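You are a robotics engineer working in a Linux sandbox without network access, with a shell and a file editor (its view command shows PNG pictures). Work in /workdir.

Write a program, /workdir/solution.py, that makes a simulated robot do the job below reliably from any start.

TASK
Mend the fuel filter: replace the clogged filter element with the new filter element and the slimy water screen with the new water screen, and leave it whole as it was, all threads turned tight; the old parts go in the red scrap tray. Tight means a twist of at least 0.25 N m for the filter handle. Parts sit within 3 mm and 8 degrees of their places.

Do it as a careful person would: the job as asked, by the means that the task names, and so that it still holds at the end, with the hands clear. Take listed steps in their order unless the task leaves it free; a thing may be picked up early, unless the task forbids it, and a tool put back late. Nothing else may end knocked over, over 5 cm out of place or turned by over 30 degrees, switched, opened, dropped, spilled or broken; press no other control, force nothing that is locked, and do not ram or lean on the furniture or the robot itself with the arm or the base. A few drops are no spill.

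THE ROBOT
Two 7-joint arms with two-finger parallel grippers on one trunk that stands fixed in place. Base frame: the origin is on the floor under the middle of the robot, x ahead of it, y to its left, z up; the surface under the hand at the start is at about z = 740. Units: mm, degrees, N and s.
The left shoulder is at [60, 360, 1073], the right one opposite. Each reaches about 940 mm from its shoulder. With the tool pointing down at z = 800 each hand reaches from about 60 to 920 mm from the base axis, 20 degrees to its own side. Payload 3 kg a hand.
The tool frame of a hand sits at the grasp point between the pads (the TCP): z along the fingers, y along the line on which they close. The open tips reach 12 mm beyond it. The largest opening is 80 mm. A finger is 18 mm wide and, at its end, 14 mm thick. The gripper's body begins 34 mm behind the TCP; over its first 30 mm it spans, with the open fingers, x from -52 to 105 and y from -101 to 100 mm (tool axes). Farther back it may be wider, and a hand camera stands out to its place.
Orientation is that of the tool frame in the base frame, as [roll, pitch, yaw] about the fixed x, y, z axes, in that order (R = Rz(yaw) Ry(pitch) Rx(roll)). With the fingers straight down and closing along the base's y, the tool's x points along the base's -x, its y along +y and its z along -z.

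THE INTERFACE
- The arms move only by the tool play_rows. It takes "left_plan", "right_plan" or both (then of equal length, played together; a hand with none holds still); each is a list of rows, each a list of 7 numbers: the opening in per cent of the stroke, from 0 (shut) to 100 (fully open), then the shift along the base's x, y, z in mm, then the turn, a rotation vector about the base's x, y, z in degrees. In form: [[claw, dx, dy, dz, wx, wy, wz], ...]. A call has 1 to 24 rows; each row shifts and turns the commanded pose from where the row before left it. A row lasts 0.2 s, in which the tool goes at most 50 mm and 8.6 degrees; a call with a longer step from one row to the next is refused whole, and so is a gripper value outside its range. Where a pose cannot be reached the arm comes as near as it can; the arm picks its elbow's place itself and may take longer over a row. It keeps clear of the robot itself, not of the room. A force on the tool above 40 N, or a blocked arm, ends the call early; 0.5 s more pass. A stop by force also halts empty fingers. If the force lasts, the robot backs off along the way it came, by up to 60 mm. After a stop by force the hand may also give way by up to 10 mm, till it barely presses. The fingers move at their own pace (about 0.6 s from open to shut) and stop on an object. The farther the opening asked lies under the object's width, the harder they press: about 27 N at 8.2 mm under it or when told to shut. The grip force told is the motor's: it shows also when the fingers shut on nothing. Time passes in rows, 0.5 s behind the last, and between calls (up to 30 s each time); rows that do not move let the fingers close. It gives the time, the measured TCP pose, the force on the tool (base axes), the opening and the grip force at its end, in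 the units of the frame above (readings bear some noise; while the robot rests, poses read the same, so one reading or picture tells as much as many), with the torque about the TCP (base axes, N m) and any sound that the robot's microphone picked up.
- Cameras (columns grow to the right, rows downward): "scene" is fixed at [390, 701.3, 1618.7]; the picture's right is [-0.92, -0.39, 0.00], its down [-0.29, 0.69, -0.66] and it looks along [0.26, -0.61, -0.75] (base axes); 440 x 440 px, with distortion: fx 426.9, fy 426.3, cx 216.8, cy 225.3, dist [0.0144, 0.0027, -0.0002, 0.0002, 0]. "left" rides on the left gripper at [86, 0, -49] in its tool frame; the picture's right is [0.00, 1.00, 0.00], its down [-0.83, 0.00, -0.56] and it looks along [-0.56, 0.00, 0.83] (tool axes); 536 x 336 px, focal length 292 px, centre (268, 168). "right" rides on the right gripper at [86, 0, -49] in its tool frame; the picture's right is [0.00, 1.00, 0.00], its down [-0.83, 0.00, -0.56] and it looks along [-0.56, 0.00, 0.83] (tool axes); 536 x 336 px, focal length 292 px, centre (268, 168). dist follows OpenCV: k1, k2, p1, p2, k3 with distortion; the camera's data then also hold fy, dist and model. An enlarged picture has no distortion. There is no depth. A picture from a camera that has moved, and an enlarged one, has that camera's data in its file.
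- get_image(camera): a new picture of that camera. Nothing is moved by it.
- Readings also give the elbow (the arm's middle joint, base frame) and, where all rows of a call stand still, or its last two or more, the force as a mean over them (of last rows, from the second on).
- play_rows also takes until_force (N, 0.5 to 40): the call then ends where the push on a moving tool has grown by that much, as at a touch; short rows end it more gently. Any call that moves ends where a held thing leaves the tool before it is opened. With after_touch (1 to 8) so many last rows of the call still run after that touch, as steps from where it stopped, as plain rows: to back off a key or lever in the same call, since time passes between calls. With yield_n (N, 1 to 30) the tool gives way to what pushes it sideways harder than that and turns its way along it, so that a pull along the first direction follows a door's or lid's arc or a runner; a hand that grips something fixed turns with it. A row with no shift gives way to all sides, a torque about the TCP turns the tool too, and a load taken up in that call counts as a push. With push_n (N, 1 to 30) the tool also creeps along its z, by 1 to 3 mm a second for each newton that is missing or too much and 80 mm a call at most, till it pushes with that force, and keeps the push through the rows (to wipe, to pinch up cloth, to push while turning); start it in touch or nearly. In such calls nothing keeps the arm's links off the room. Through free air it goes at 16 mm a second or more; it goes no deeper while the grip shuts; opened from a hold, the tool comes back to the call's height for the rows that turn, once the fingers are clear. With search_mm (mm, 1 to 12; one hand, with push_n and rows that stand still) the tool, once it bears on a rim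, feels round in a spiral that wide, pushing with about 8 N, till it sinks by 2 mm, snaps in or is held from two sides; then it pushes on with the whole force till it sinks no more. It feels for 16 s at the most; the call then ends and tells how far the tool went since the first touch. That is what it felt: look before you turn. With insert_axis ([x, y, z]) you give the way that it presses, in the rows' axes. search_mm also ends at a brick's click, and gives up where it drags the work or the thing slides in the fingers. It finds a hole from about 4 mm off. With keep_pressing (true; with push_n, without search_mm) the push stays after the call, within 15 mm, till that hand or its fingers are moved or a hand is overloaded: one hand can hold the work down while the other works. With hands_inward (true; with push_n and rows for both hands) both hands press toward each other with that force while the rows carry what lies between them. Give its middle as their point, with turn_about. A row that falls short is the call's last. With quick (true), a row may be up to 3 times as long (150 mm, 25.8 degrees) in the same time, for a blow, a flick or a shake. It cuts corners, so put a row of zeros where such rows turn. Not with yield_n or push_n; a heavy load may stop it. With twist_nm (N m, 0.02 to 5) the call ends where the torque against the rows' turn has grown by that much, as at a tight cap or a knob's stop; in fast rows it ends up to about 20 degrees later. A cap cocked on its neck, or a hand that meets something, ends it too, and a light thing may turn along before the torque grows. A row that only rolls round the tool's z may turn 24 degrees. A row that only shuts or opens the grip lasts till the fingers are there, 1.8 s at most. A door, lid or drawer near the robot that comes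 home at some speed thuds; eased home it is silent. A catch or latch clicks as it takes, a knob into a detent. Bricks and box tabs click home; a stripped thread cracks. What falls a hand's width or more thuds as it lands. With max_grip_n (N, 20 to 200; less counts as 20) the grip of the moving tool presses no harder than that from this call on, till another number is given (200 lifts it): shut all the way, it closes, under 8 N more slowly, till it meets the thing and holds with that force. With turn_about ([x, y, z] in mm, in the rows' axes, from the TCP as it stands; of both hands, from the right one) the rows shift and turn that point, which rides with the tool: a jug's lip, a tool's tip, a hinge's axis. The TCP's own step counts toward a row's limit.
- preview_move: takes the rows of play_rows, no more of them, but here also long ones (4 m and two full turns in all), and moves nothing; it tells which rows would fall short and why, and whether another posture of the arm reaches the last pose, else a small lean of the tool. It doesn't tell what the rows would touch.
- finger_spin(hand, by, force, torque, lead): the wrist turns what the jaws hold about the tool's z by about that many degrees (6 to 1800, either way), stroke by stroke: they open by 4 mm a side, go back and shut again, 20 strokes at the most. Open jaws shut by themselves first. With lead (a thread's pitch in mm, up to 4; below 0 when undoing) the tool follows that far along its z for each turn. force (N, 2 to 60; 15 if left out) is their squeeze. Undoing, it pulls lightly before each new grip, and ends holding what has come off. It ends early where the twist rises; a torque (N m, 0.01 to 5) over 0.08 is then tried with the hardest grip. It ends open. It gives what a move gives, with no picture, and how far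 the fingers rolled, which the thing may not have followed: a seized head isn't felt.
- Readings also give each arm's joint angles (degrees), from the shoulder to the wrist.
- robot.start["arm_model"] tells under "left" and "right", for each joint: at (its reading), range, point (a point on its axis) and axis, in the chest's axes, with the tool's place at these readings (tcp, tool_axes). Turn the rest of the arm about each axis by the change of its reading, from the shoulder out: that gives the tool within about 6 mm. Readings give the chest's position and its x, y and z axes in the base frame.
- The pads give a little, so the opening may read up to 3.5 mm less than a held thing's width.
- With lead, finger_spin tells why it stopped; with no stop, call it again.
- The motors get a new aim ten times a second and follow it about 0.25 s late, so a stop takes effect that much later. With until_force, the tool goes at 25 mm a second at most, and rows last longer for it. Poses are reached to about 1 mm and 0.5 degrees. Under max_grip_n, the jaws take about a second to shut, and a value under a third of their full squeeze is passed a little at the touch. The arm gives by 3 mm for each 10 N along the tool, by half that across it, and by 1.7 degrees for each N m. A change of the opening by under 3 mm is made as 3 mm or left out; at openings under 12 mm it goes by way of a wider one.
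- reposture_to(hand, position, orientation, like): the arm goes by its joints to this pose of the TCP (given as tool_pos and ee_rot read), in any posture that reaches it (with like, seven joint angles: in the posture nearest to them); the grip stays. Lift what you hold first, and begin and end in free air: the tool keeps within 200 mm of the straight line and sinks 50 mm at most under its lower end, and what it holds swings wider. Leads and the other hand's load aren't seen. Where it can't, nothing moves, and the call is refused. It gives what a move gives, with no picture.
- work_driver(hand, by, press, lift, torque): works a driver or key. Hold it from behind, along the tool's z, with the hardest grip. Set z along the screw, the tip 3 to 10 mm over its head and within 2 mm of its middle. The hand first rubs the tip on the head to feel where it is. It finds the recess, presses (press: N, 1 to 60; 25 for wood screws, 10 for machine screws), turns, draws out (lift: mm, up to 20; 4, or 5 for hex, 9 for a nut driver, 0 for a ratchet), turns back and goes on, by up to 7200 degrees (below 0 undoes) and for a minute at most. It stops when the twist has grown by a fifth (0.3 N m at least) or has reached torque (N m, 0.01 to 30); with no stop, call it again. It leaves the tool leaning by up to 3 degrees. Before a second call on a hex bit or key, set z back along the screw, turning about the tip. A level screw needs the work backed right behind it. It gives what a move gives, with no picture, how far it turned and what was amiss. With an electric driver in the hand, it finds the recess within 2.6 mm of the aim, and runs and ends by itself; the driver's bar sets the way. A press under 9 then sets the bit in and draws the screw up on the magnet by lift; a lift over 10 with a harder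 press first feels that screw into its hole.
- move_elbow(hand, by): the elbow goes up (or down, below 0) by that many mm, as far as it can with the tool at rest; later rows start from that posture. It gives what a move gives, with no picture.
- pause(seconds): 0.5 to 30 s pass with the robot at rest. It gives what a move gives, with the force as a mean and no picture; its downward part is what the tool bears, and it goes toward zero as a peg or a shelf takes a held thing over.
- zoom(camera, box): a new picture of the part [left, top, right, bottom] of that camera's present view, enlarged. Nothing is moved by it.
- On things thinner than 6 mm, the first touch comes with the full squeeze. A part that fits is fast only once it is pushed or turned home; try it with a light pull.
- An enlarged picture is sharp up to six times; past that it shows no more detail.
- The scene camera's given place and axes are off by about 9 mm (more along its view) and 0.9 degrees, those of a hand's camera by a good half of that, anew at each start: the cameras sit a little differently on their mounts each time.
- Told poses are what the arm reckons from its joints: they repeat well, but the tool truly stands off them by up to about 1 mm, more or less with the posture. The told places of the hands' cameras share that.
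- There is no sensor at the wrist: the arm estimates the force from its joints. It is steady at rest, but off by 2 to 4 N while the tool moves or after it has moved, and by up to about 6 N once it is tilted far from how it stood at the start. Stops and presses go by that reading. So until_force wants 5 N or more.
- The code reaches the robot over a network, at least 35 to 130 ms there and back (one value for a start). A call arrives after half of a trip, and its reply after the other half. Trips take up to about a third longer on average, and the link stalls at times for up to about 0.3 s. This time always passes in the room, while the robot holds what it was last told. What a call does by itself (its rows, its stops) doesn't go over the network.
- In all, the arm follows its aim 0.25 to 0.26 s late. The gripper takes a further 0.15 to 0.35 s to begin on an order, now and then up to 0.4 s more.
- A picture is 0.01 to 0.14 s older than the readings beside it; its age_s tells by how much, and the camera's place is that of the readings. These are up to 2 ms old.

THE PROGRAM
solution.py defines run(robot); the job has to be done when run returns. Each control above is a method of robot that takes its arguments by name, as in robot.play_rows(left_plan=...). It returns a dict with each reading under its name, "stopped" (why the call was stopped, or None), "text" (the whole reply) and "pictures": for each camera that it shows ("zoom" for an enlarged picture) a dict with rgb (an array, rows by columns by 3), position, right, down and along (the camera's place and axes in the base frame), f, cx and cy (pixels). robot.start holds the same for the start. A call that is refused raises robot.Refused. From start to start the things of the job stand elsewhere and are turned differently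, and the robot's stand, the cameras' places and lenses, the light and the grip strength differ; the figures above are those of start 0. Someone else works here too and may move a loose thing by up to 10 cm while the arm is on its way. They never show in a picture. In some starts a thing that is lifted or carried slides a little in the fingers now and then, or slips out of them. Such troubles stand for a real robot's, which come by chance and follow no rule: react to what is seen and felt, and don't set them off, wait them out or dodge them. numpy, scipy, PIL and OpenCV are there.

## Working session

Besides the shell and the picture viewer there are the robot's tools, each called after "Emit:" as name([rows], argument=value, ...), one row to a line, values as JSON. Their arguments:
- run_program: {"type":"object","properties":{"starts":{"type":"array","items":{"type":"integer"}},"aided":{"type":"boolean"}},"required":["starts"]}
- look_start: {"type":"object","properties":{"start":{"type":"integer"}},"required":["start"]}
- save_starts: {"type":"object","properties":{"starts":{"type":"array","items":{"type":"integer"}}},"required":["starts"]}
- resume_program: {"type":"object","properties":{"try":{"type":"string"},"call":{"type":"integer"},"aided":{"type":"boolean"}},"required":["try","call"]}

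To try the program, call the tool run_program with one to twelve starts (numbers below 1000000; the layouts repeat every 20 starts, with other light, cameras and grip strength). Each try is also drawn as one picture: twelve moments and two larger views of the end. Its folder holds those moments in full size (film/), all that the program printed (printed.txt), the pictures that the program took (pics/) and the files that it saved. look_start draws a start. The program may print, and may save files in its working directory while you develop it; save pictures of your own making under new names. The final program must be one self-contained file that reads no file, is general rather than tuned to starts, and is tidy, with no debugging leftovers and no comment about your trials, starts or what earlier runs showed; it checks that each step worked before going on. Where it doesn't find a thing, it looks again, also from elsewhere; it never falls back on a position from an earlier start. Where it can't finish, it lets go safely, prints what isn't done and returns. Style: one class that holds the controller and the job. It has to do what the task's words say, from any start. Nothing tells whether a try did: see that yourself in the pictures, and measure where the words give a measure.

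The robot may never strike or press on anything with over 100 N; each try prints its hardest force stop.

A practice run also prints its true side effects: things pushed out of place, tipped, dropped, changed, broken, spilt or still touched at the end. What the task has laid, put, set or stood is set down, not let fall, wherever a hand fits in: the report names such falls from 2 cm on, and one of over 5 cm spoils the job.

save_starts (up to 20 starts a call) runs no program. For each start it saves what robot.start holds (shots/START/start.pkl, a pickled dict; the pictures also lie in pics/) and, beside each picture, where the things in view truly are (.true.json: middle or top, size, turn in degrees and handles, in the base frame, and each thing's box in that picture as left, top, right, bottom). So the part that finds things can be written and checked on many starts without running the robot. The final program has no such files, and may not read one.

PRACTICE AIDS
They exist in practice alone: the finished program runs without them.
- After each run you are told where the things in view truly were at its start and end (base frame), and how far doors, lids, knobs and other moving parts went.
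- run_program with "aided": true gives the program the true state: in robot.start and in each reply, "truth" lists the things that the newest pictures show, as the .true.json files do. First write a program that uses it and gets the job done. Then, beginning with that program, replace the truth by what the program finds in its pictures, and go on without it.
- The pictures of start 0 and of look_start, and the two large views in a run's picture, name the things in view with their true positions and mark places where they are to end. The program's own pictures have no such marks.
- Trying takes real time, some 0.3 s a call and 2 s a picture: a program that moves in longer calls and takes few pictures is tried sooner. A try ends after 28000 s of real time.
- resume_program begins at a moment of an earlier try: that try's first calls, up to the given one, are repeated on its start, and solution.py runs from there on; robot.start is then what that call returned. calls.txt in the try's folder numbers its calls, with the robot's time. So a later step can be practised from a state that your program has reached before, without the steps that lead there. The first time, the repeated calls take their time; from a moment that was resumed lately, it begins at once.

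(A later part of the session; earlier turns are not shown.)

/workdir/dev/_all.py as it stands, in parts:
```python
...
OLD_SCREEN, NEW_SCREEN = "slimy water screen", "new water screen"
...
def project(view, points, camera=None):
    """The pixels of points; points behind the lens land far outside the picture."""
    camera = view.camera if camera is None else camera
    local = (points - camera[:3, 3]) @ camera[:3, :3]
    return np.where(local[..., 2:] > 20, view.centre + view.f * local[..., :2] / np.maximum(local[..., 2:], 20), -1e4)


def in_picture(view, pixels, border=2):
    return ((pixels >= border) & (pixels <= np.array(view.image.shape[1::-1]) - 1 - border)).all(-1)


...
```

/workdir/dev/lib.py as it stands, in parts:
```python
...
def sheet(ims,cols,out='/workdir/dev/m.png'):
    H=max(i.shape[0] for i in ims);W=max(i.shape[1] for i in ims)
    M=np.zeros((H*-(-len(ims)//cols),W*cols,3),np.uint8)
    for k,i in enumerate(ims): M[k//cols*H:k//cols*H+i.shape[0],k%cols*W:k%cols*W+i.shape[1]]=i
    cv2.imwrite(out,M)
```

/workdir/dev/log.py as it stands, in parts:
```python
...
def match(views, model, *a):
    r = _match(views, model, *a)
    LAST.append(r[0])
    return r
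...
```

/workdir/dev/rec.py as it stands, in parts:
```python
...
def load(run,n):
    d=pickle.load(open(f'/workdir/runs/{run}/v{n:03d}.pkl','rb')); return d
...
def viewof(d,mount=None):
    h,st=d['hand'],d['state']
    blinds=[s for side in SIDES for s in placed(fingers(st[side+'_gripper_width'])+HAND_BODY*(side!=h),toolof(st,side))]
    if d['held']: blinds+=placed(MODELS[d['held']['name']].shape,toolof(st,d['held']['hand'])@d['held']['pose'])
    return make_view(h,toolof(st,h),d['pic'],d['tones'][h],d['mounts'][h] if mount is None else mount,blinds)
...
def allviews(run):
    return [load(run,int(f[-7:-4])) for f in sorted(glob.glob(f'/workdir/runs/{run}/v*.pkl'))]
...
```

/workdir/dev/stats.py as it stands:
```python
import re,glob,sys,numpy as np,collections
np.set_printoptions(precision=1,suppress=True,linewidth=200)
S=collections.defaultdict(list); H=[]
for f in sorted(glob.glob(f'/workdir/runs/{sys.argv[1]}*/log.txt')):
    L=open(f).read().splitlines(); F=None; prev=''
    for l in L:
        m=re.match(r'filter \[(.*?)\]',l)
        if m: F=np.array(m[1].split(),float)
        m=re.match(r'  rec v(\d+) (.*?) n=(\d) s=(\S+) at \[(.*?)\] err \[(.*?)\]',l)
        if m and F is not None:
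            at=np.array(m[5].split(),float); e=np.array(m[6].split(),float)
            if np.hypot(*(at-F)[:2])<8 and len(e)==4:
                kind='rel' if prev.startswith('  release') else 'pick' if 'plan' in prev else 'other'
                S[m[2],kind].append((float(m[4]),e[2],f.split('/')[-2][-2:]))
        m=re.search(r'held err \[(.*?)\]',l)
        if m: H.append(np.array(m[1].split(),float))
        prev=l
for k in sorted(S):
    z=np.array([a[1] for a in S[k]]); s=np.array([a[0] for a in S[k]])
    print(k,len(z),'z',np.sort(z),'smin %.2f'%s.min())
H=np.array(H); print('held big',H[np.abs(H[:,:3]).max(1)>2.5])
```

```bash
cd /workdir && tail -22 runs/022_start77/log.txt | cut -c1-260 | head -10; grep -v preview runs/022_start74/log.txt | sed -n 18,45p | cut -c1-200; grep -n -m3 -A3 "plan filter cover -> table" runs/022_start74/log.txt | cut -c1-250;  grep -n "TORT\|MISH\|spring" runs/022_start62/log.txt | cut -c1-150 | head -50
```

```text
  post shift [-0.7 -0.6] held err [ 0.4 -0.8  1.2  0. ]
  release filter cover [790.  -40.3 900.9] [-0.7, -2.0, 4.3]
  rec v71 filter cover n=1 s=1.00 at [789.2 -40.2 840.9] err [-0.8 -0.2  0.3  0.5]
[380] t=633 plan filter handle -> post cpu=0.2 ('right', 0, -92, [24.0, -36.0, -12.0, 140.0, -7.0, 76.0, -72.0], array([790.2, -39.4, 919. ]))
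  rec v74 filter handle n=1 s=1.14 at [570.6 -48.4 753.8] err [0.6 0.6 0.  0. ]
  post shift [ 0.2 -0.3] held err [-0.1  0.7 -1.1  0.3]
   [392] t=650 right z=[789.8, -39.6, 923.9] F=[-0.8, -3.3, 0.6] Tz=0.0 w=21.7 {'until_force': 7} stopped in row 10 (right hand): the force on the tool changed by as mu 
  release filter handle [789.8 -39.6 923.9] [-0.8, -3.3, 0.6]
  rec v76 filter handle n=1 s=1.12 at [790.7 -40.4 921. ] err [ 0.7 -0.4  0.3  0.2]
[400] t=660 plan filter handle -> None cpu=0.1 None
   [126] t=228 left z=[550.7, 110.2, 758.0] F=[-0.6, 0.3, -0.5] Tz=-0.07 w=21.6 {'until_force': 7} stopped in row 21 (left hand): the force on the tool changed by as muc 
  release filter handle [550.7 110.2 758. ] [-0.6, 0.3, -0.5]
  rec v22 filter handle n=1 s=1.14 at [550.9 110.5 753.8] err [-0.1  0.5  0.   0. ]
[136] t=242 plan filter cover -> table cpu=0.7 ('left', 0, 60, [17.0, -36.0, -6.0, 140.0, -4.0, 75.0, -107.0], array([480. , 360. , 857.5]))
  rec v25 filter cover n=1 s=0.79 at [789.4  61.5 842.4] err [-0.6  1.5  1.8  0.3]
  post shift [-0.2  0.6]
  pinch filter cover 31.4 35.5 [1.2, 0.9, -0.2]
MISHAP RuntimeError: the filter cover cannot be taken to the table as it is held [185]
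   [228] t=280 left z=[788.6, 61.5, 914.6] F=[3.3, -2.0, -2.0] Tz=-0.13 w=31.4 {'until_force': 8} stopped in row 11 (left hand): the force on the tool changed by as muc 
  rec v29 filter cover n=2 s=1.06 at [790.1  60.6 837.7] err [ 0.1  0.6 -2.9  0.3]
[241] t=301 plan filter cover -> table cpu=1.0 ('left', 0, -135, [21.0, -36.0, -9.0, 140.0, -6.0, 75.0, 60.0], array([480. , 360. , 857.5]))
  rec v30 filter cover n=1 s=0.96 at [789.3  59.5 841.9] err [-0.7 -0.5  1.3  0.2]
  post shift [ 0.1 -0.7]
  pinch filter cover 31.4 33.8 [0.5, 0.6, 0.4]
MISHAP RuntimeError: the filter cover cannot be taken to the table as it is held [290]
   [333] t=340 left z=[788.5, 59.9, 899.7] F=[4.4, -0.8, -2.5] Tz=-0.04 w=31.4 {'until_force': 8} stopped in row 16 (left hand): the force on the tool changed by as muc 
  rec v34 filter cover n=2 s=1.09 at [790.2  61.4 837.6] err [ 0.2  0.4 -3.   0.3]
[348] t=361 plan filter cover -> table cpu=1.0 ('left', 0, -165, [18.0, -36.0, -7.0, 140.0, -4.0, 75.0, 28.0], array([480. , 360. , 857.5]))
  rec v35 filter cover n=1 s=0.98 at [788.8  60.6 841.8] err [-1.2 -0.4  1.2  0.3]
  post shift [-0.2 -0.3]
  pinch filter cover 31.4 33.4 [-0.1, 1.1, 0.8]
TORTURE drop filter cover at [ 625.8  220.  1017.4]
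MISHAP RuntimeError: the filter cover is not in the fingers [361]
  rec v38 filter cover n=1 s=1.12 at [590.2 256.1 799.2] err [-2.8  0.1  0.5  0. ]
[369] t=396 plan spring plate -> table cpu=0.8 ('left', 0, 90, [17.0, -36.0, -6.0, 140.0, -4.0, 75.0, -77.0], array([480., 350., 760.]))
  rec v39 spring plate n=1 s=1.08 at [789.2  60.7 871.9] err [-0.8  0.7  1.1  0.1]
  post shift [-0.3 -0.1]
  pinch spring plate 24.8 35.4 [-1.2, -0.2, -0.4]
21:[136] t=242 plan filter cover -> table cpu=0.7 ('left', 0, 60, [17.0, -36.0, -6.0, 140.0, -4.0, 75.0, -107.0], array([480. , 360. , 857.5]))
22-  rec v25 filter cover n=1 s=0.79 at [789.4  61.5 842.4] err [-0.6  1.5  1.8  0.3]
23-  post shift [-0.2  0.6]
24-  pinch filter cover 31.4 35.5 [1.2, 0.9, -0.2]
--
109:[241] t=301 plan filter cover -> table cpu=1.0 ('left', 0, -135, [21.0, -36.0, -9.0, 140.0, -6.0, 75.0, 60.0], array([480. , 360. , 857.5]))
110-  rec v30 filter cover n=1 s=0.96 at [789.3  59.5 841.9] err [-0.7 -0.5  1.3  0.2]
111-  post shift [ 0.1 -0.7]
112-  pinch filter cover 31.4 33.8 [0.5, 0.6, 0.4]
--
198:[348] t=361 plan filter cover -> table cpu=1.0 ('left', 0, -165, [18.0, -36.0, -7.0, 140.0, -4.0, 75.0, 28.0], array([480. , 360. , 857.5]))
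199-  rec v35 filter cover n=1 s=0.98 at [788.8  60.6 841.8] err [-1.2 -0.4  1.2  0.3]
200-  post shift [-0.2 -0.3]
201-  pinch filter cover 31.4 33.4 [-0.1, 1.1, 0.8]
28:[149] t=257 plan spring plate -> table cpu=0.9 ('right', 0, -105, [68.0, -52.0, -43.0, 138.0, -33.0, 87.0, -34.0], array([ 450., -330.,  760.]))
29:  rec v29 spring plate n=1 s=1.17 at [639.7   9.7 870.2] err [-0.3 -0.3 -0.6  0. ]
31:  pinch spring plate 25.0 25.7 [-1.2, 0.5, 1.4]
32:TORTURE drop spring plate at [639.9   8.5 947.3]
33:MISHAP RuntimeError: the spring plate is not in the fingers [162]
34:  rec v33 spring plate n=2 s=0.10 at [639.5  10.4 871.8] err [-138.5    5.4  116.8 -115. ]
35:  rec v35 spring plate n=2 s=0.08 at [645.4   8.5 914.3] err [-132.6    3.5  159.3 -104.4]
36:  rec v36 spring plate n=1 s=0.95 at [584.5 209.1 755.1] err [-193.5  204.1    0.1    1. ]
37:  rec v37 spring plate n=1 s=0.66 at [561.6 180.2 755.1] err [-216.4  175.2    0.1    1. ]
38:  rec v38 spring plate n=1 s=1.26 at [772.3   4.8 755.1] err [-5.7 -0.2  0.1  1. ]
52:TORTURE drop slimy water screen at [639.9  61.5 943.4]
53:MISHAP RuntimeError: the slimy water screen is not in the fingers [216]
81:[310] t=506 plan spring plate -> post cpu=0.1 None
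82:[310] t=506 plan spring plate -> table cpu=0.3 None
83:MISHAP RuntimeError: neither hand can take the spring plate [310]
84:  rec v66 spring plate n=1 s=0.87 at [584.1 213.1 755.1] err [-193.9  208.1    0.1    1. ]
85:  rec v67 spring plate n=1 s=0.69 at [561.6 180.6 755.1] err [-216.4  175.6    0.1    1. ]
86:  rec v69 spring plate n=2 s=0.57 at [558.3 158.2 755.1] err [-219.7  153.2    0.1    1. ]
87:  rec v71 spring plate n=2 s=0.12 at [778.1 254.9 755.1] err [  0.1 249.9   0.1   1. ]
88:  rec v75 spring plate n=2 s=0.22 at [789.2 138.7 755.1] err [ 11.2 133.7   0.1   1. ]
89:  rec v77 spring plate n=2 s=1.10 at [773.3   4.1 755. ] err [-4.7 -0.9 -0.   1. ]
90:  rec v78 spring plate n=1 s=0.38 at [764.8 275.2 755.1] err [-13.2 270.2   0.1   1. ]
91:  rec v80 spring plate n=2 s=0.38 at [784.5 255.  755.1] err [  6.5 250.    0.1   1. ]
92:  rec v84 spring plate n=2 s=0.95 at [790.1 230.1 755.1] err [ 12.1 225.1   0.1   1. ]
93:[337] t=530 plan spring plate -> post cpu=0.0 None
94:[337] t=530 plan spring plate -> table cpu=0.2 None
95:MISHAP RuntimeError: neither hand can take the spring plate [337]
96:  rec v87 spring plate n=1 s=0.86 at [584.5 215.1 755.1] err [-193.5  210.1    0.1    1. ]
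97:  rec v89 spring plate n=2 s=0.59 at [558.8 161.  755.1] err [-219.2  156.     0.1    1. ]
98:  rec v91 spring plate n=2 s=0.30 at [753.9 259.1 755.1] err [-24.1 254.1   0.1   1. ]
99:  rec v93 spring plate n=2 s=0.28 at [755.4 237.3 755.1] err [-22.6 232.3   0.1   1. ]
100:  rec v97 spring plate n=2 s=0.30 at [773.5 140.5 755.1] err [ -4.5 135.5   0.1   1. ]
101:  rec v99 spring plate n=2 s=0.39 at [764.8 270.2 755.1] err [-13.2 265.2   0.1   1. ]
102:  rec v101 spring plate n=2 s=1.10 at [773.3   4.3 754.9] err [-4.7 -0.7 -0.1  1. ]
103:  rec v102 spring plate n=1 s=0.39 at [835.   71.  755.1] err [57.  66.   0.1  1. ]
104:  rec v106 spring plate n=2 s=0.20 at [784.3 179.7 755.1] err [  6.3 174.7   0.1   1. ]
105:  rec v107 spring plate n=1 s=0.84 at [777.5 439.3 755.1] err [ -0.5 434.3   0.1   1. ]
106:  rec v108 spring plate n=1 s=0.46 at [787.6 402.2 748.8] err [  9.6 397.2  -6.2  65. ]
107:  rec v109 spring plate n=1 s=0.77 at [764.1 380.9 755.1] err [-13.9 375.9   0.1   1. ]
108:  rec v113 spring plate n=2 s=0.70 at [585.2 212.9 755.1] err [-192.8  207.9    0.1    1. ]
109:  rec v115 spring plate n=2 s=0.54 at [559.8 160.4 755.1] err [-218.2  155.4    0.1    1. ]
110:  rec v116 spring plate n=1 s=0.33 at [711.8 285.9 755.1] err [-66.2 280.9   0.1   1. ]
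111:  rec v117 spring plate n=1 s=0.30 at [655.3 297.3 755.1] err [-122.7  292.3    0.1    1. ]
112:  rec v121 spring plate n=2 s=0.30 at [781.8 151.3 755.1] err [  3.8 146.3   0.1   1. ]
113:  rec v122 spring plate n=1 s=0.33 at [786.  399.  755.1] err [  8.  394.    0.1   1. ]
114:  rec v123 spring plate n=1 s=0.66 at [785.  330.2 755.1] err [  7.  325.2   0.1   1. ]
115:  rec v124 spring plate n=1 s=0.51 at [772.7 418.6 755.1] err [ -5.3 413.6   0.1   1. ]
116:  rec v127 spring plate n=1 s=0.32 at [764.7 275.3 755.1] err [-13.3 270.3   0.1   1. ]
117:  rec v128 spring plate n=1 s=0.39 at [716.6 139.3 755.1] err [-61.4 134.3   0.1   1. ]
118:  rec v129 spring plate n=1 s=0.23 at [792.  131.3 755.1] err [ 14.  126.3   0.1   1. ]
```

View /workdir/runs/022_start70/film.png

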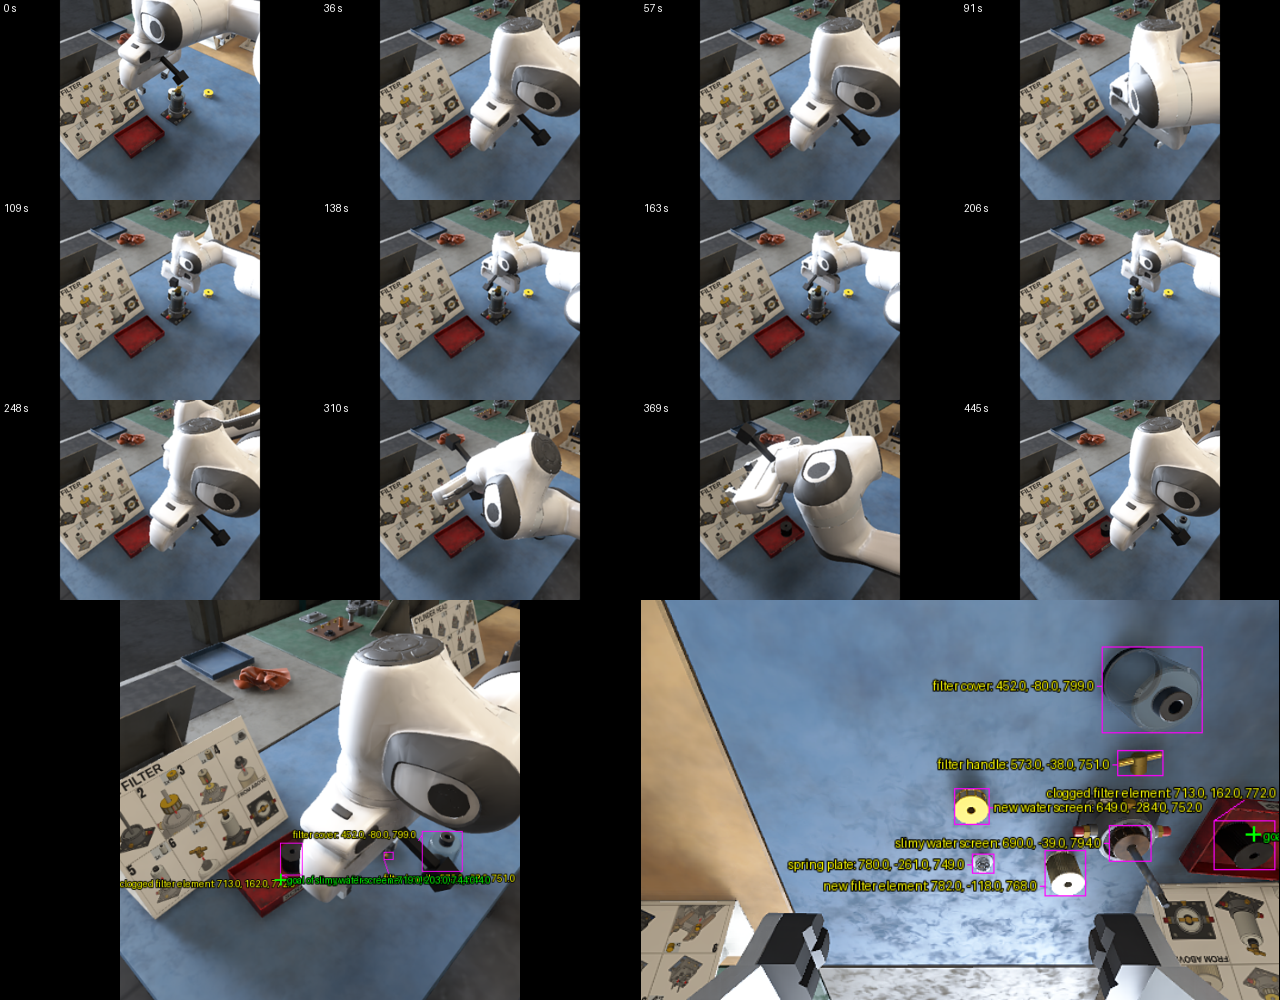

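```bash
cd /workdir && export OMP_NUM_THREADS=1 OPENBLAS_NUM_THREADS=1; grep -A45 "TORTURE drop new water" runs/022_start66/log.txt | cut -c1-140 | head -40; python dev/stats.py 022; cat > dev/t.py <<'EOF'
exec(open('/workdir/dev/rec.py').read())
ds=allviews('022_start66'); print(ds[-1]['truth'][NEW_SCREEN])
ds=[d for d in ds if d['box'] is None][-14:]
ims=[]
for d in ds[:12]:
    v=viewof(d); p=project(v,np.array([705,-74,760.]))
    if in_picture(v,p): ims.append(cv2.warpAffine(d['pic']['rgb'][...,::-1],np.array([[4,0,200-4*p[0]],[0,4,200-4*p[1]]]),(400,400),flags=cv2.INTER_CUBIC))
for n in (36,37,38,84,107):
    ims.append(cv2.resize(load('022_start62',n)['pic']['rgb'][...,::-1],(400,251)))
sheet(ims[:6]+ims[-5:],4)
st=pickle.load(open('shots/0/start.pkl','rb')); print(st['arm_model']['left'])
EOF
python dev/t.py
```

```text
TORTURE drop new water screen at [721.9 -77.6 955.4]
MISHAP RuntimeError: the new water screen is not in the fingers [301]
  rec v75 new water screen n=2 s=0.02 at [640.6 -38.7 801.2] err [ -64.4   35.3   41.2 -160.9]
  rec v77 new water screen n=2 s=0.03 at [638.8 -34.5 925. ] err [ -66.2   39.5  165.  -152.2]
  rec v79 new water screen n=2 s=0.28 at [705.1 -68.7 752. ] err [   0.1    5.3   -8.  -161. ]
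  rec v80 new water screen n=1 s=0.15 at [ 745.1 -281.2  767. ] err [  40.1 -207.2    7.   -71. ]
  rec v81 new water screen n=1 s=0.08 at [788.1  84.4 767. ] err [ 83.1 158.4   7.  -71. ]
  rec v82 new water screen n=1 s=0.07 at [623.5 235.6 771. ] err [-81.5 309.6  11.  -71. ]
  rec v86 new water screen n=2 s=0.02 at [640.3 -38.5 799. ] err [ -64.7   35.5   39.  -160.9]
  rec v88 new water screen n=2 s=0.03 at [637.2 -36.7 792. ] err [ -67.8   37.3   32.  -148.8]
  rec v90 new water screen n=2 s=0.33 at [705.5 -70.3 752. ] err [   0.5    3.7   -8.  -161. ]
  rec v91 new water screen n=1 s=0.09 at [798.8  79.8 767. ] err [ 93.8 153.8   7.  -71. ]
  rec v92 new water screen n=1 s=0.13 at [605.1 233.6 771. ] err [-99.9 307.6  11.  -71. ]
  rec v93 new water screen n=1 s=0.13 at [ 739.9 -280.4  752. ] err [  34.9 -206.4   -8.  -161. ]
  rec v97 new water screen n=2 s=0.03 at [640.3 -39.8 797.5] err [ -64.7   34.2   37.5 -161. ]
  rec v99 new water screen n=2 s=0.06 at [636.7 -37.9 794.9] err [ -68.3   36.1   34.9 -152.2]
  rec v101 new water screen n=2 s=0.43 at [707.4 -71.1 752. ] err [   2.4    2.9   -8.  -161. ]
  rec v103 new water screen n=2 s=0.05 at [818.3  79.6 767. ] err [113.3 153.6   7.  -71. ]
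  rec v104 new water screen n=1 s=0.13 at [842.8 544.9 767. ] err [137.8 618.9   7.  -71. ]
  rec v105 new water screen n=1 s=0.06 at [765.5 580.6 767. ] err [ 60.5 654.6   7.  -71. ]
  rec v108 new water screen n=1 s=0.01 at [640.2 -38.8 794.7] err [ -64.8   35.2   34.7 -160.9]
  rec v109 new water screen n=1 s=0.00 at [643.1 -36.  926. ] err [ -61.9   38.   166.  -153. ]
  rec v110 new water screen n=1 s=0.32 at [703.5 -70.5 752. ] err [  -1.5    3.5   -8.  -161. ]
  rec v112 new water screen n=2 s=0.02 at [641.2 138.  770.9] err [-63.8 212.   10.9 -71. ]
  rec v113 new water screen n=1 s=0.12 at [ 739.9 -276.1  752. ] err [  34.9 -202.1   -8.  -161. ]
  rec v115 new water screen n=2 s=0.07 at [607.1 252.6 756. ] err [ -97.9  326.6   -4.  -161. ]
  rec v119 new water screen n=2 s=0.01 at [640.6 -39.1 792.9] err [ -64.4   34.9   32.9 -161. ]
  rec v119 new water screen n=0 s=0.00 at [640.1 -39.  860. ] err [ -64.9   35.   100.  -161. ]
  rec v121 new water screen n=2 s=0.35 at [707.1 -66.9 752. ] err [   2.1    7.1   -8.  -161. ]
  rec v123 new water screen n=2 s=0.38 at [707.2 -66.7 752. ] err [   2.2    7.3   -8.  -161. ]
  rec v124 new water screen n=1 s=0.05 at [791.6  76.8 767. ] err [ 86.6 150.8   7.  -71. ]
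  rec v126 new water screen n=2 s=0.31 at [707.3 -65.  752. ] err [   2.3    9.    -8.  -161. ]
  rec v130 new water screen n=2 s=0.02 at [640.3 -38.7 800.3] err [ -64.7   35.3   40.3 -161. ]
  rec v132 new water screen n=2 s=0.05 at [633.2 -36.1 798.9] err [ -71.8   37.9   38.9 -150.6]
  rec v133 new water screen n=1 s=0.45 at [796.2 583.1 767. ] err [ 91.2 657.1   7.  -71. ]
  rec v134 new water screen n=1 s=0.34 at [777.1 586.5 767. ] err [ 72.1 660.5   7.  -71. ]
  rec v136 new water screen n=2 s=0.35 at [707.  -71.5 752. ] err [   2.     2.5   -8.  -161. ]
  rec v137 new water screen n=1 s=0.09 at [822.7  86.7 767. ] err [117.7 160.7   7.  -71. ]
MISHAP RuntimeError: the new water screen is nowhere to be seen [384]
  rec v141 new water screen n=2 s=0.02 at [640.5 -38.6 801.6] err [ -64.5   35.4   41.6 -160.9]
('clogged filter element', 'other') 1 z [-2.4] smin 0.86
('clogged filter element', 'pick') 13 z [-2.7 -2.6 -2.3 -2.3 -2.2 -1.6 -1.6 -1.3 -0.5 -0.2 -0.1  0.3  1.3] smin 0.83
('filter cover', 'other') 24 z [-3.  -2.9 -1.6 -1.2 -1.1 -0.4 -0.4  0.5  1.1  1.4  1.6  1.9 63.4 63.8 64.7 64.7 64.9 65.3 65.4 65.5 65.6 66.2 66.6 89.5] smin 0.00
('filter cover', 'pick') 16 z [-0.2 -0.1 -0.   0.1  0.4  0.6  0.7  0.9  1.2  1.3  1.4  1.6  1.7  1.7  1.8  2.1] smin 0.79
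('filter cover', 'rel') 9 z [0.1 0.3 0.9 1.  1.3 1.5 2.1 2.3 2.5] smin 0.89
('filter handle', 'other') 22 z [ -0.9  -0.6   0.2   0.2   0.6   0.7   1.4   2.7 161.4 163.9 164.1 164.1 164.1 165.3 166.5 167.3 168.8 170.6 170.6 170.7 173.2 176.5] smin 0.00
('filter handle', 'pick') 20 z [-1.  -0.9 -0.9 -0.9 -0.6 -0.4 -0.3 -0.1  0.1  0.3  0.3  0.3  0.4  0.6  0.9  1.   1.2  1.2  1.9  3.2] smin 0.93
('filter handle', 'rel') 9 z [-0.6  0.3  0.4  0.5  0.6  0.7  0.7  1.5  1.8] smin 1.03
('new filter element', 'other') 4 z [62.8 63.  65.3 65.4] smin 0.07
('new filter element', 'rel') 10 z [-1.6 -0.6 -0.5 -0.3 -0.   0.1  0.2  0.4  0.5  1.3] smin 0.82
('new water screen', 'other') 80 z [ 31.   31.4  32.   32.3  32.9  32.9  33.   33.7  33.7  33.9  34.   34.1  34.1  34.4  34.5  34.7  34.7  34.7  34.8  34.8  34.9  35.2  36.1  36.2  36.9  36.9  37.1  37.2  37.4  37.5  37.7  37.7  37.7
  37.7  37.9  38.2  38.4  38.6  38.7  38.9  39.   39.2  39.3  39.5  39.6  39.7  40.1  40.3  40.3  40.3  40.5  40.9  41.2  41.2  41.2  41.3  41.4  41.5  41.5  41.6  41.9  43.2  43.7  44.4 100.  100.
 100.  100.  100.  104.1 154.  163.6 164.6 164.7 165.  165.1 166.  166.  166.  169.2] smin 0.00
('new water screen', 'rel') 10 z [-3.7 -1.9 -1.1 -0.8 -0.5 -0.3 -0.2  0.8  1.   1.6] smin 0.95
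('slimy water screen', 'other') 14 z [-125.  -123.7 -123.4 -123.2 -122.2 -121.2  -56.2   -6.6   -4.6   -2.7   -1.2   -0.8   36.9   38.4] smin 0.00
('slimy water screen', 'pick') 17 z [-2.7 -2.5 -2.1 -2.  -1.8 -1.7 -1.7 -1.7 -1.4 -1.3 -1.2 -1.  -0.6 -0.3 -0.3  0.5  1.4] smin 0.87
('spring plate', 'other') 2 z [116.8 159.3] smin 0.08
('spring plate', 'pick') 12 z [-1.  -0.8 -0.6 -0.6 -0.6 -0.5 -0.4 -0.3 -0.2  0.2  1.1  1.3] smin 0.90
('spring plate', 'rel') 9 z [-1.4 -1.2 -0.9 -0.8 -0.6 -0.4  0.2  0.5  0.8] smin 0.91
held big [[   0.2    0.1    3.6   -0.5]
 [   0.6   -0.5   -2.7    0.9]
 [-229.5  127.1  188.7    0.2]
 [   0.5    0.2   -5.4   -3.9]
 [  -3.5    3.     0.7   -1.8]
 [   2.7    0.3   -0.4    0.1]]
{'name': 'new water screen', 'centre': [705.0, -74.0, 760.0], 'size': [54.0, 54.0, 24.0], 'yaw': -24.0, 'tilt': 161, 'foot_top_z': [736.0, 784.0], 't': None}
{'at': [5.8, -26.86, 8.12, 130.69, 4.05, 75.85, 12.22], 'range': [[-164.0, 164.0], [-99.0, 99.0], [-164.0, 164.0], [6.0, 174.0], [-164.0, 164.0], [-33.0, 179.0], [-209.0, 119.0]], 'point': [[60.0, 360.0, 0.0], [60.0, 360.0, 0.0], [-82.1, 374.4, 281.9], [-10.7, 355.5, 318.8], [371.8, 267.6, 305.6], [371.8, 267.6, 305.6], [458.0, 248.7, 198.8]], 'axis': [[0.0, 0.0, -1.0], [0.1011, 0.9949, 0.0], [0.4495, -0.0457, -0.8921], [0.2255, 0.9722, 0.0638], [-0.9485, 0.2041, 0.2424], [0.2092, 0.9779, -0.0047], [-0.001, 0.005, 1.0]], 'slides': [False, False, False, False, False, False, False], 'tcp': [458.1, 248.2, 98.8], 'tool_axes': [[-1.0, -0.0026, -0.001], [-0.0026, 1.0, -0.005], [0.001, -0.005, -1.0]]}
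```

View /workdir/dev/m.png

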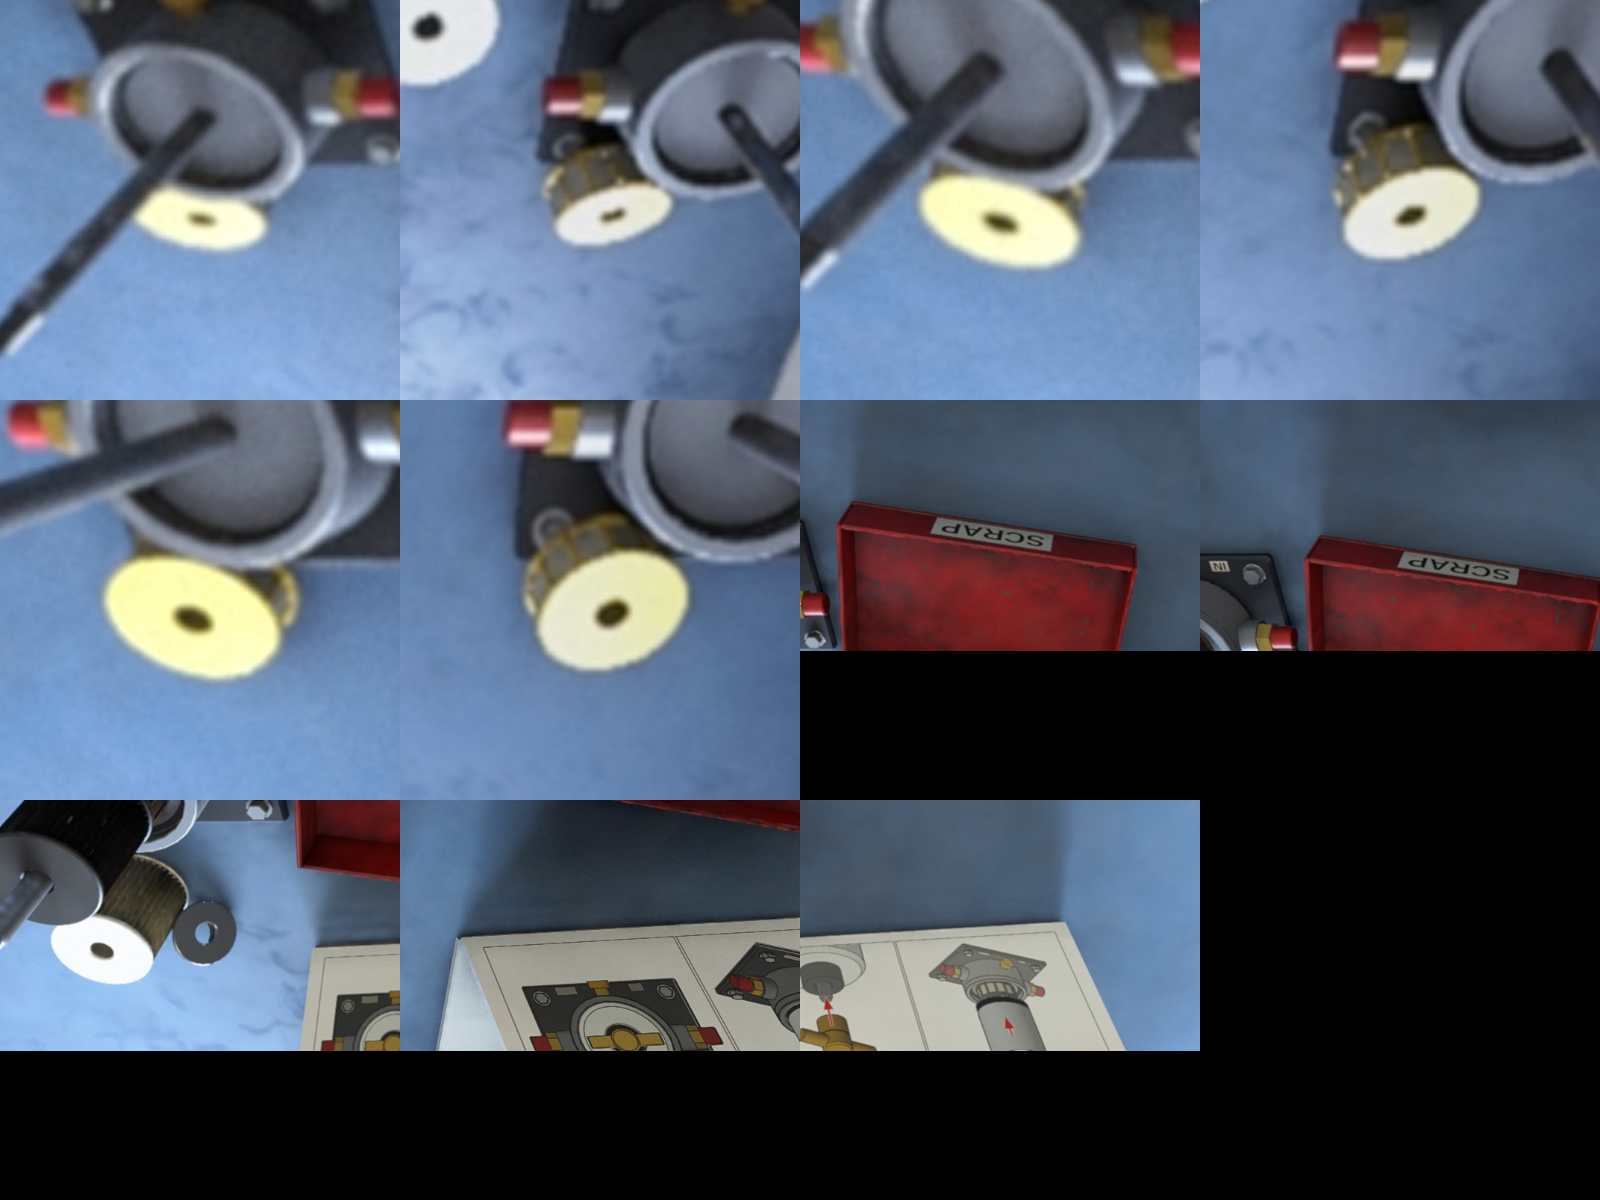

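```bash
cd /workdir && for s in 61 62 64 68 69 70 71 73 74 76; do echo "== $s"; grep "TORT\|MISH.*fingers\|left the tool\|release" runs/022_start$s/log.txt | grep -A1 -B1 "clogged\|slimy\|left the" | grep "clogged\|slimy\|left the" | cut -c1-110; done; grep -h "TORT" -A3 runs/022*/log.txt | grep -c . ; cat > dev/t.py <<'EOF'
exec(open('/workdir/dev/rec.py').read())
import re
for f in sorted(glob.glob('/workdir/runs/02[12]*/log.txt')):
    run=f.split('/')[-2]; L=open(f).read().splitlines()
    for i,l in enumerate(L):
        m=re.match(r'MISHAP RuntimeError: the (.*) is not in the fingers',l)
        if m:
            w=re.search(r'\[([-\d., ]+)\]$|z=\[(.*?)\]',L[i-1]); n=next((int(re.match(r'  rec v(\d+)',x)[1]) for x in L[i:] if x.startswith('  rec v') and m[1] in x),None)
            t=load(run,n)['truth'][m[1]]
            print(run[-2:],'T' if 'TORT' in L[i-1] else 'nat',m[1][-8:],w and (w[1] or w[2]),'->',t['centre'],t['tilt'])
EOF
python dev/t.py
```

```text
== 61
   [180] t=274 left z=[741.5, 12.1, 982.0] F=[-0.3, -0.1, 1.3] Tz=0.1 w=21.6 {} stopped in row 3 (left hand): 
TORTURE drop clogged filter element at [741.7 152.6 960.5]
MISHAP RuntimeError: the clogged filter element is not in the fingers [277]
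  release slimy water screen [737.3 292.  763.8] [-1.4, 0.5, 2.9]
== 62
  release clogged filter element [663.9 250.5 789.6] [-0.3, -1.0, 1.5]
TORTURE drop slimy water screen at [639.9  61.5 943.4]
MISHAP RuntimeError: the slimy water screen is not in the fingers [216]
  release slimy water screen [644.8 167.7 768.6] [-0.2, -0.5, 2.7]
== 64
  release clogged filter element [469.4 185.6 790. ] [1.4, -0.7, 0.4]
TORTURE drop slimy water screen at [620.8 -18.5 946.6]
MISHAP RuntimeError: the slimy water screen is not in the fingers [216]
== 68
TORTURE drop clogged filter element at [564.8 243.1 955.6]
MISHAP RuntimeError: the clogged filter element is not in the fingers [185]
  release slimy water screen [579.3 323.5 765.2] [0.5, 2.1, 0.5]
== 69
TORTURE drop clogged filter element at [757.   54.4 962.3]
MISHAP RuntimeError: the clogged filter element is not in the fingers [187]
  release slimy water screen [713.8 244.3 775. ] [0.1, -1.1, 1.8]
== 70
TORTURE drop clogged filter element at [706.8 121.1 958.2]
MISHAP RuntimeError: the clogged filter element is not in the fingers [190]
== 71
   [317] t=425 left z=[692.2, -40.0, 974.0] F=[0.5, 0.1, 2.4] Tz=0.27 w=44.9 {} stopped in row 5 (left hand): 
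MISHAP RuntimeError: the clogged filter element is not in the fingers [317]
  release clogged filter element [674.  208.5 789.9] [-0.7, -0.9, 4.0]
  release slimy water screen [645.5 284.6 765.2] [0.3, -0.2, 2.4]
== 73
   [118] t=202 left z=[449.7, 60.1, 863.3] F=[2.3, -1.4, 0.7] Tz=0.14 w=12.0 {} stopped in row 7 (left hand): 
TORTURE drop clogged filter element at [596.5 280.8 894.9]
MISHAP RuntimeError: the clogged filter element is not in the fingers [220]
TORTURE drop slimy water screen at [640.1 174.5 917.6]
MISHAP RuntimeError: the slimy water screen is not in the fingers [241]
   [403] t=616 right z=[765.8, -213.2, 905.2] F=[1.1, 1.7, -1.7] Tz=-0.2 w=21.8 {} stopped in row 1 (right han
== 74
  release clogged filter element [738.2 295.1 790.4] [1.1, 1.7, -0.3]
TORTURE drop slimy water screen at [787.3  60.8 950.6]
MISHAP RuntimeError: the slimy water screen is not in the fingers [427]
  release slimy water screen [707.4 368.2 761.6] [0.1, 0.0, 0.2]
== 76
  release clogged filter element [557.4 213.5 790.1] [-0.1, 2.0, -0.7]
TORTURE drop slimy water screen at [588.6 134.7 941.6]
MISHAP RuntimeError: the slimy water screen is not in the fingers [202]
  release slimy water screen [530.5 289.8 764.3] [-0.3, 0.1, 0.2]
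154
52 nat  element 606.7, -265.9, 830.8 -> [606.0, -265.0, 768.0] 0
54 nat er cover 480.6, 360.8, 903.5 -> [479.0, 359.0, 799.0] 0
54 nat  element 569.3, -32.3, 834.4 -> [564.0, -37.0, 768.0] 0
56 nat er cover 799.5, -220.3, 902.1 -> [800.0, -220.0, 799.0] 0
56 nat  element 639.4, 9.0, 939.0 -> [640.0, 11.0, 834.0] 0
65 nat r screen 639.4, 9.8, 894.5 -> [640.0, 10.0, 794.0] 0
67 nat er cover 532.7, 286.2, 1002.3 -> [451.0, 434.0, 776.0] 90
67 nat  element 556.9, -210.2, 830.9 -> [563.0, -212.0, 768.0] 0
67 nat  element 604.3, -149.9, 958.1 -> [548.0, -202.0, 768.0] 90
61 nat er cover 741.5, 12.1, 982.0 -> [740.0, 10.0, 841.0] 0
61 T  element 741.7 152.6 960.5 -> [743.0, 203.0, 772.0] 0
61 T r screen  747.2 -110.9  867.5 -> [709.0, -145.0, 752.0] 180
61 T r screen 710.6 -42.6 949.9 -> [668.0, -287.0, 752.0] 0
62 T ng plate 639.9   8.5 947.3 -> [778.0, 5.0, 755.0] 115
62 T r screen 639.9  61.5 943.4 -> [536.0, 98.0, 767.0] 90
64 T r handle 640.1 -12.  938.7 -> [636.0, 126.0, 754.0] 0
64 T r screen 620.8 -18.5 946.6 -> [513.0, 119.0, 756.0] 0
64 T r screen  610.6 -168.3  936.8 -> [560.0, -118.0, 756.0] 171
66 T er cover  639.7  -40.8 1045.4 -> [640.0, -40.0, 841.0] 0
66 T r screen 721.9 -77.6 955.4 -> [705.0, -74.0, 760.0] 161
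68 T r handle 558.2   9.5 913.1 -> [502.0, 11.0, 754.0] 0
68 T er cover  790.4 -189.1  933.6 -> [791.0, -190.0, 799.0] 0
68 T  element 564.8 243.1 955.6 -> [563.0, 244.0, 772.0] 0
69 T er cover  563.4 -393.2 1002.7 -> [539.0, -437.0, 799.0] 0
69 T  element 757.   54.4 962.3 -> [750.0, 151.0, 772.0] 90
69 T  element  774.4 -163.9  902.1 -> [758.0, -217.0, 768.0] 90
70 T r handle 634.7 -37.5 928.9 -> [573.0, -38.0, 751.0] 90
70 T  element 706.8 121.1 958.2 -> [713.0, 162.0, 772.0] 0
71 T r handle 689.9 -41.2 951.3 -> [454.0, 46.0, 751.0] 90
71 nat  element 692.2, -40.0, 974.0 -> [690.0, -40.0, 834.0] 0
71 T r screen  712.2 -149.4  877.2 -> [703.0, -165.0, 752.0] 180
71 T er cover  604.4  -53.9 1037.  -> [569.0, -24.0, 776.0] 90
73 nat r handle 449.7, 60.1, 863.3 -> [474.0, 59.0, 754.0] 0
73 T ng plate 558.4 -85.6 899.1 -> [537.0, -125.0, 749.0] 0
73 T  element 596.5 280.8 894.9 -> [596.0, 281.0, 772.0] 0
73 T r screen 640.1 174.5 917.6 -> [639.0, 270.0, 771.0] 90
73 nat er cover 0.2, 0.5, -0.7 -> [770.0, -211.0, 799.0] 0
74 T er cover  625.8  220.  1017.4 -> [593.0, 256.0, 799.0] 0
74 T r screen 787.3  60.8 950.6 -> [785.0, 61.0, 916.0] 33
74 T r screen 754.7 -94.5 805.3 -> [755.0, -94.0, 752.0] 0
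76 T r handle 740.6 169.  803.5 -> [741.0, 170.0, 754.0] 0
76 T ng plate 459.4   9.9 865.1 -> [460.0, 12.0, 749.0] 0
76 T r screen 588.6 134.7 941.6 -> [591.0, 130.0, 752.0] 180
77 T r screen  815.4 -209.9  805.5 -> [817.0, -209.0, 752.0] 0
77 nat er cover 480.1, -178.0, 903.6 -> [483.0, -178.0, 799.0] 0
```

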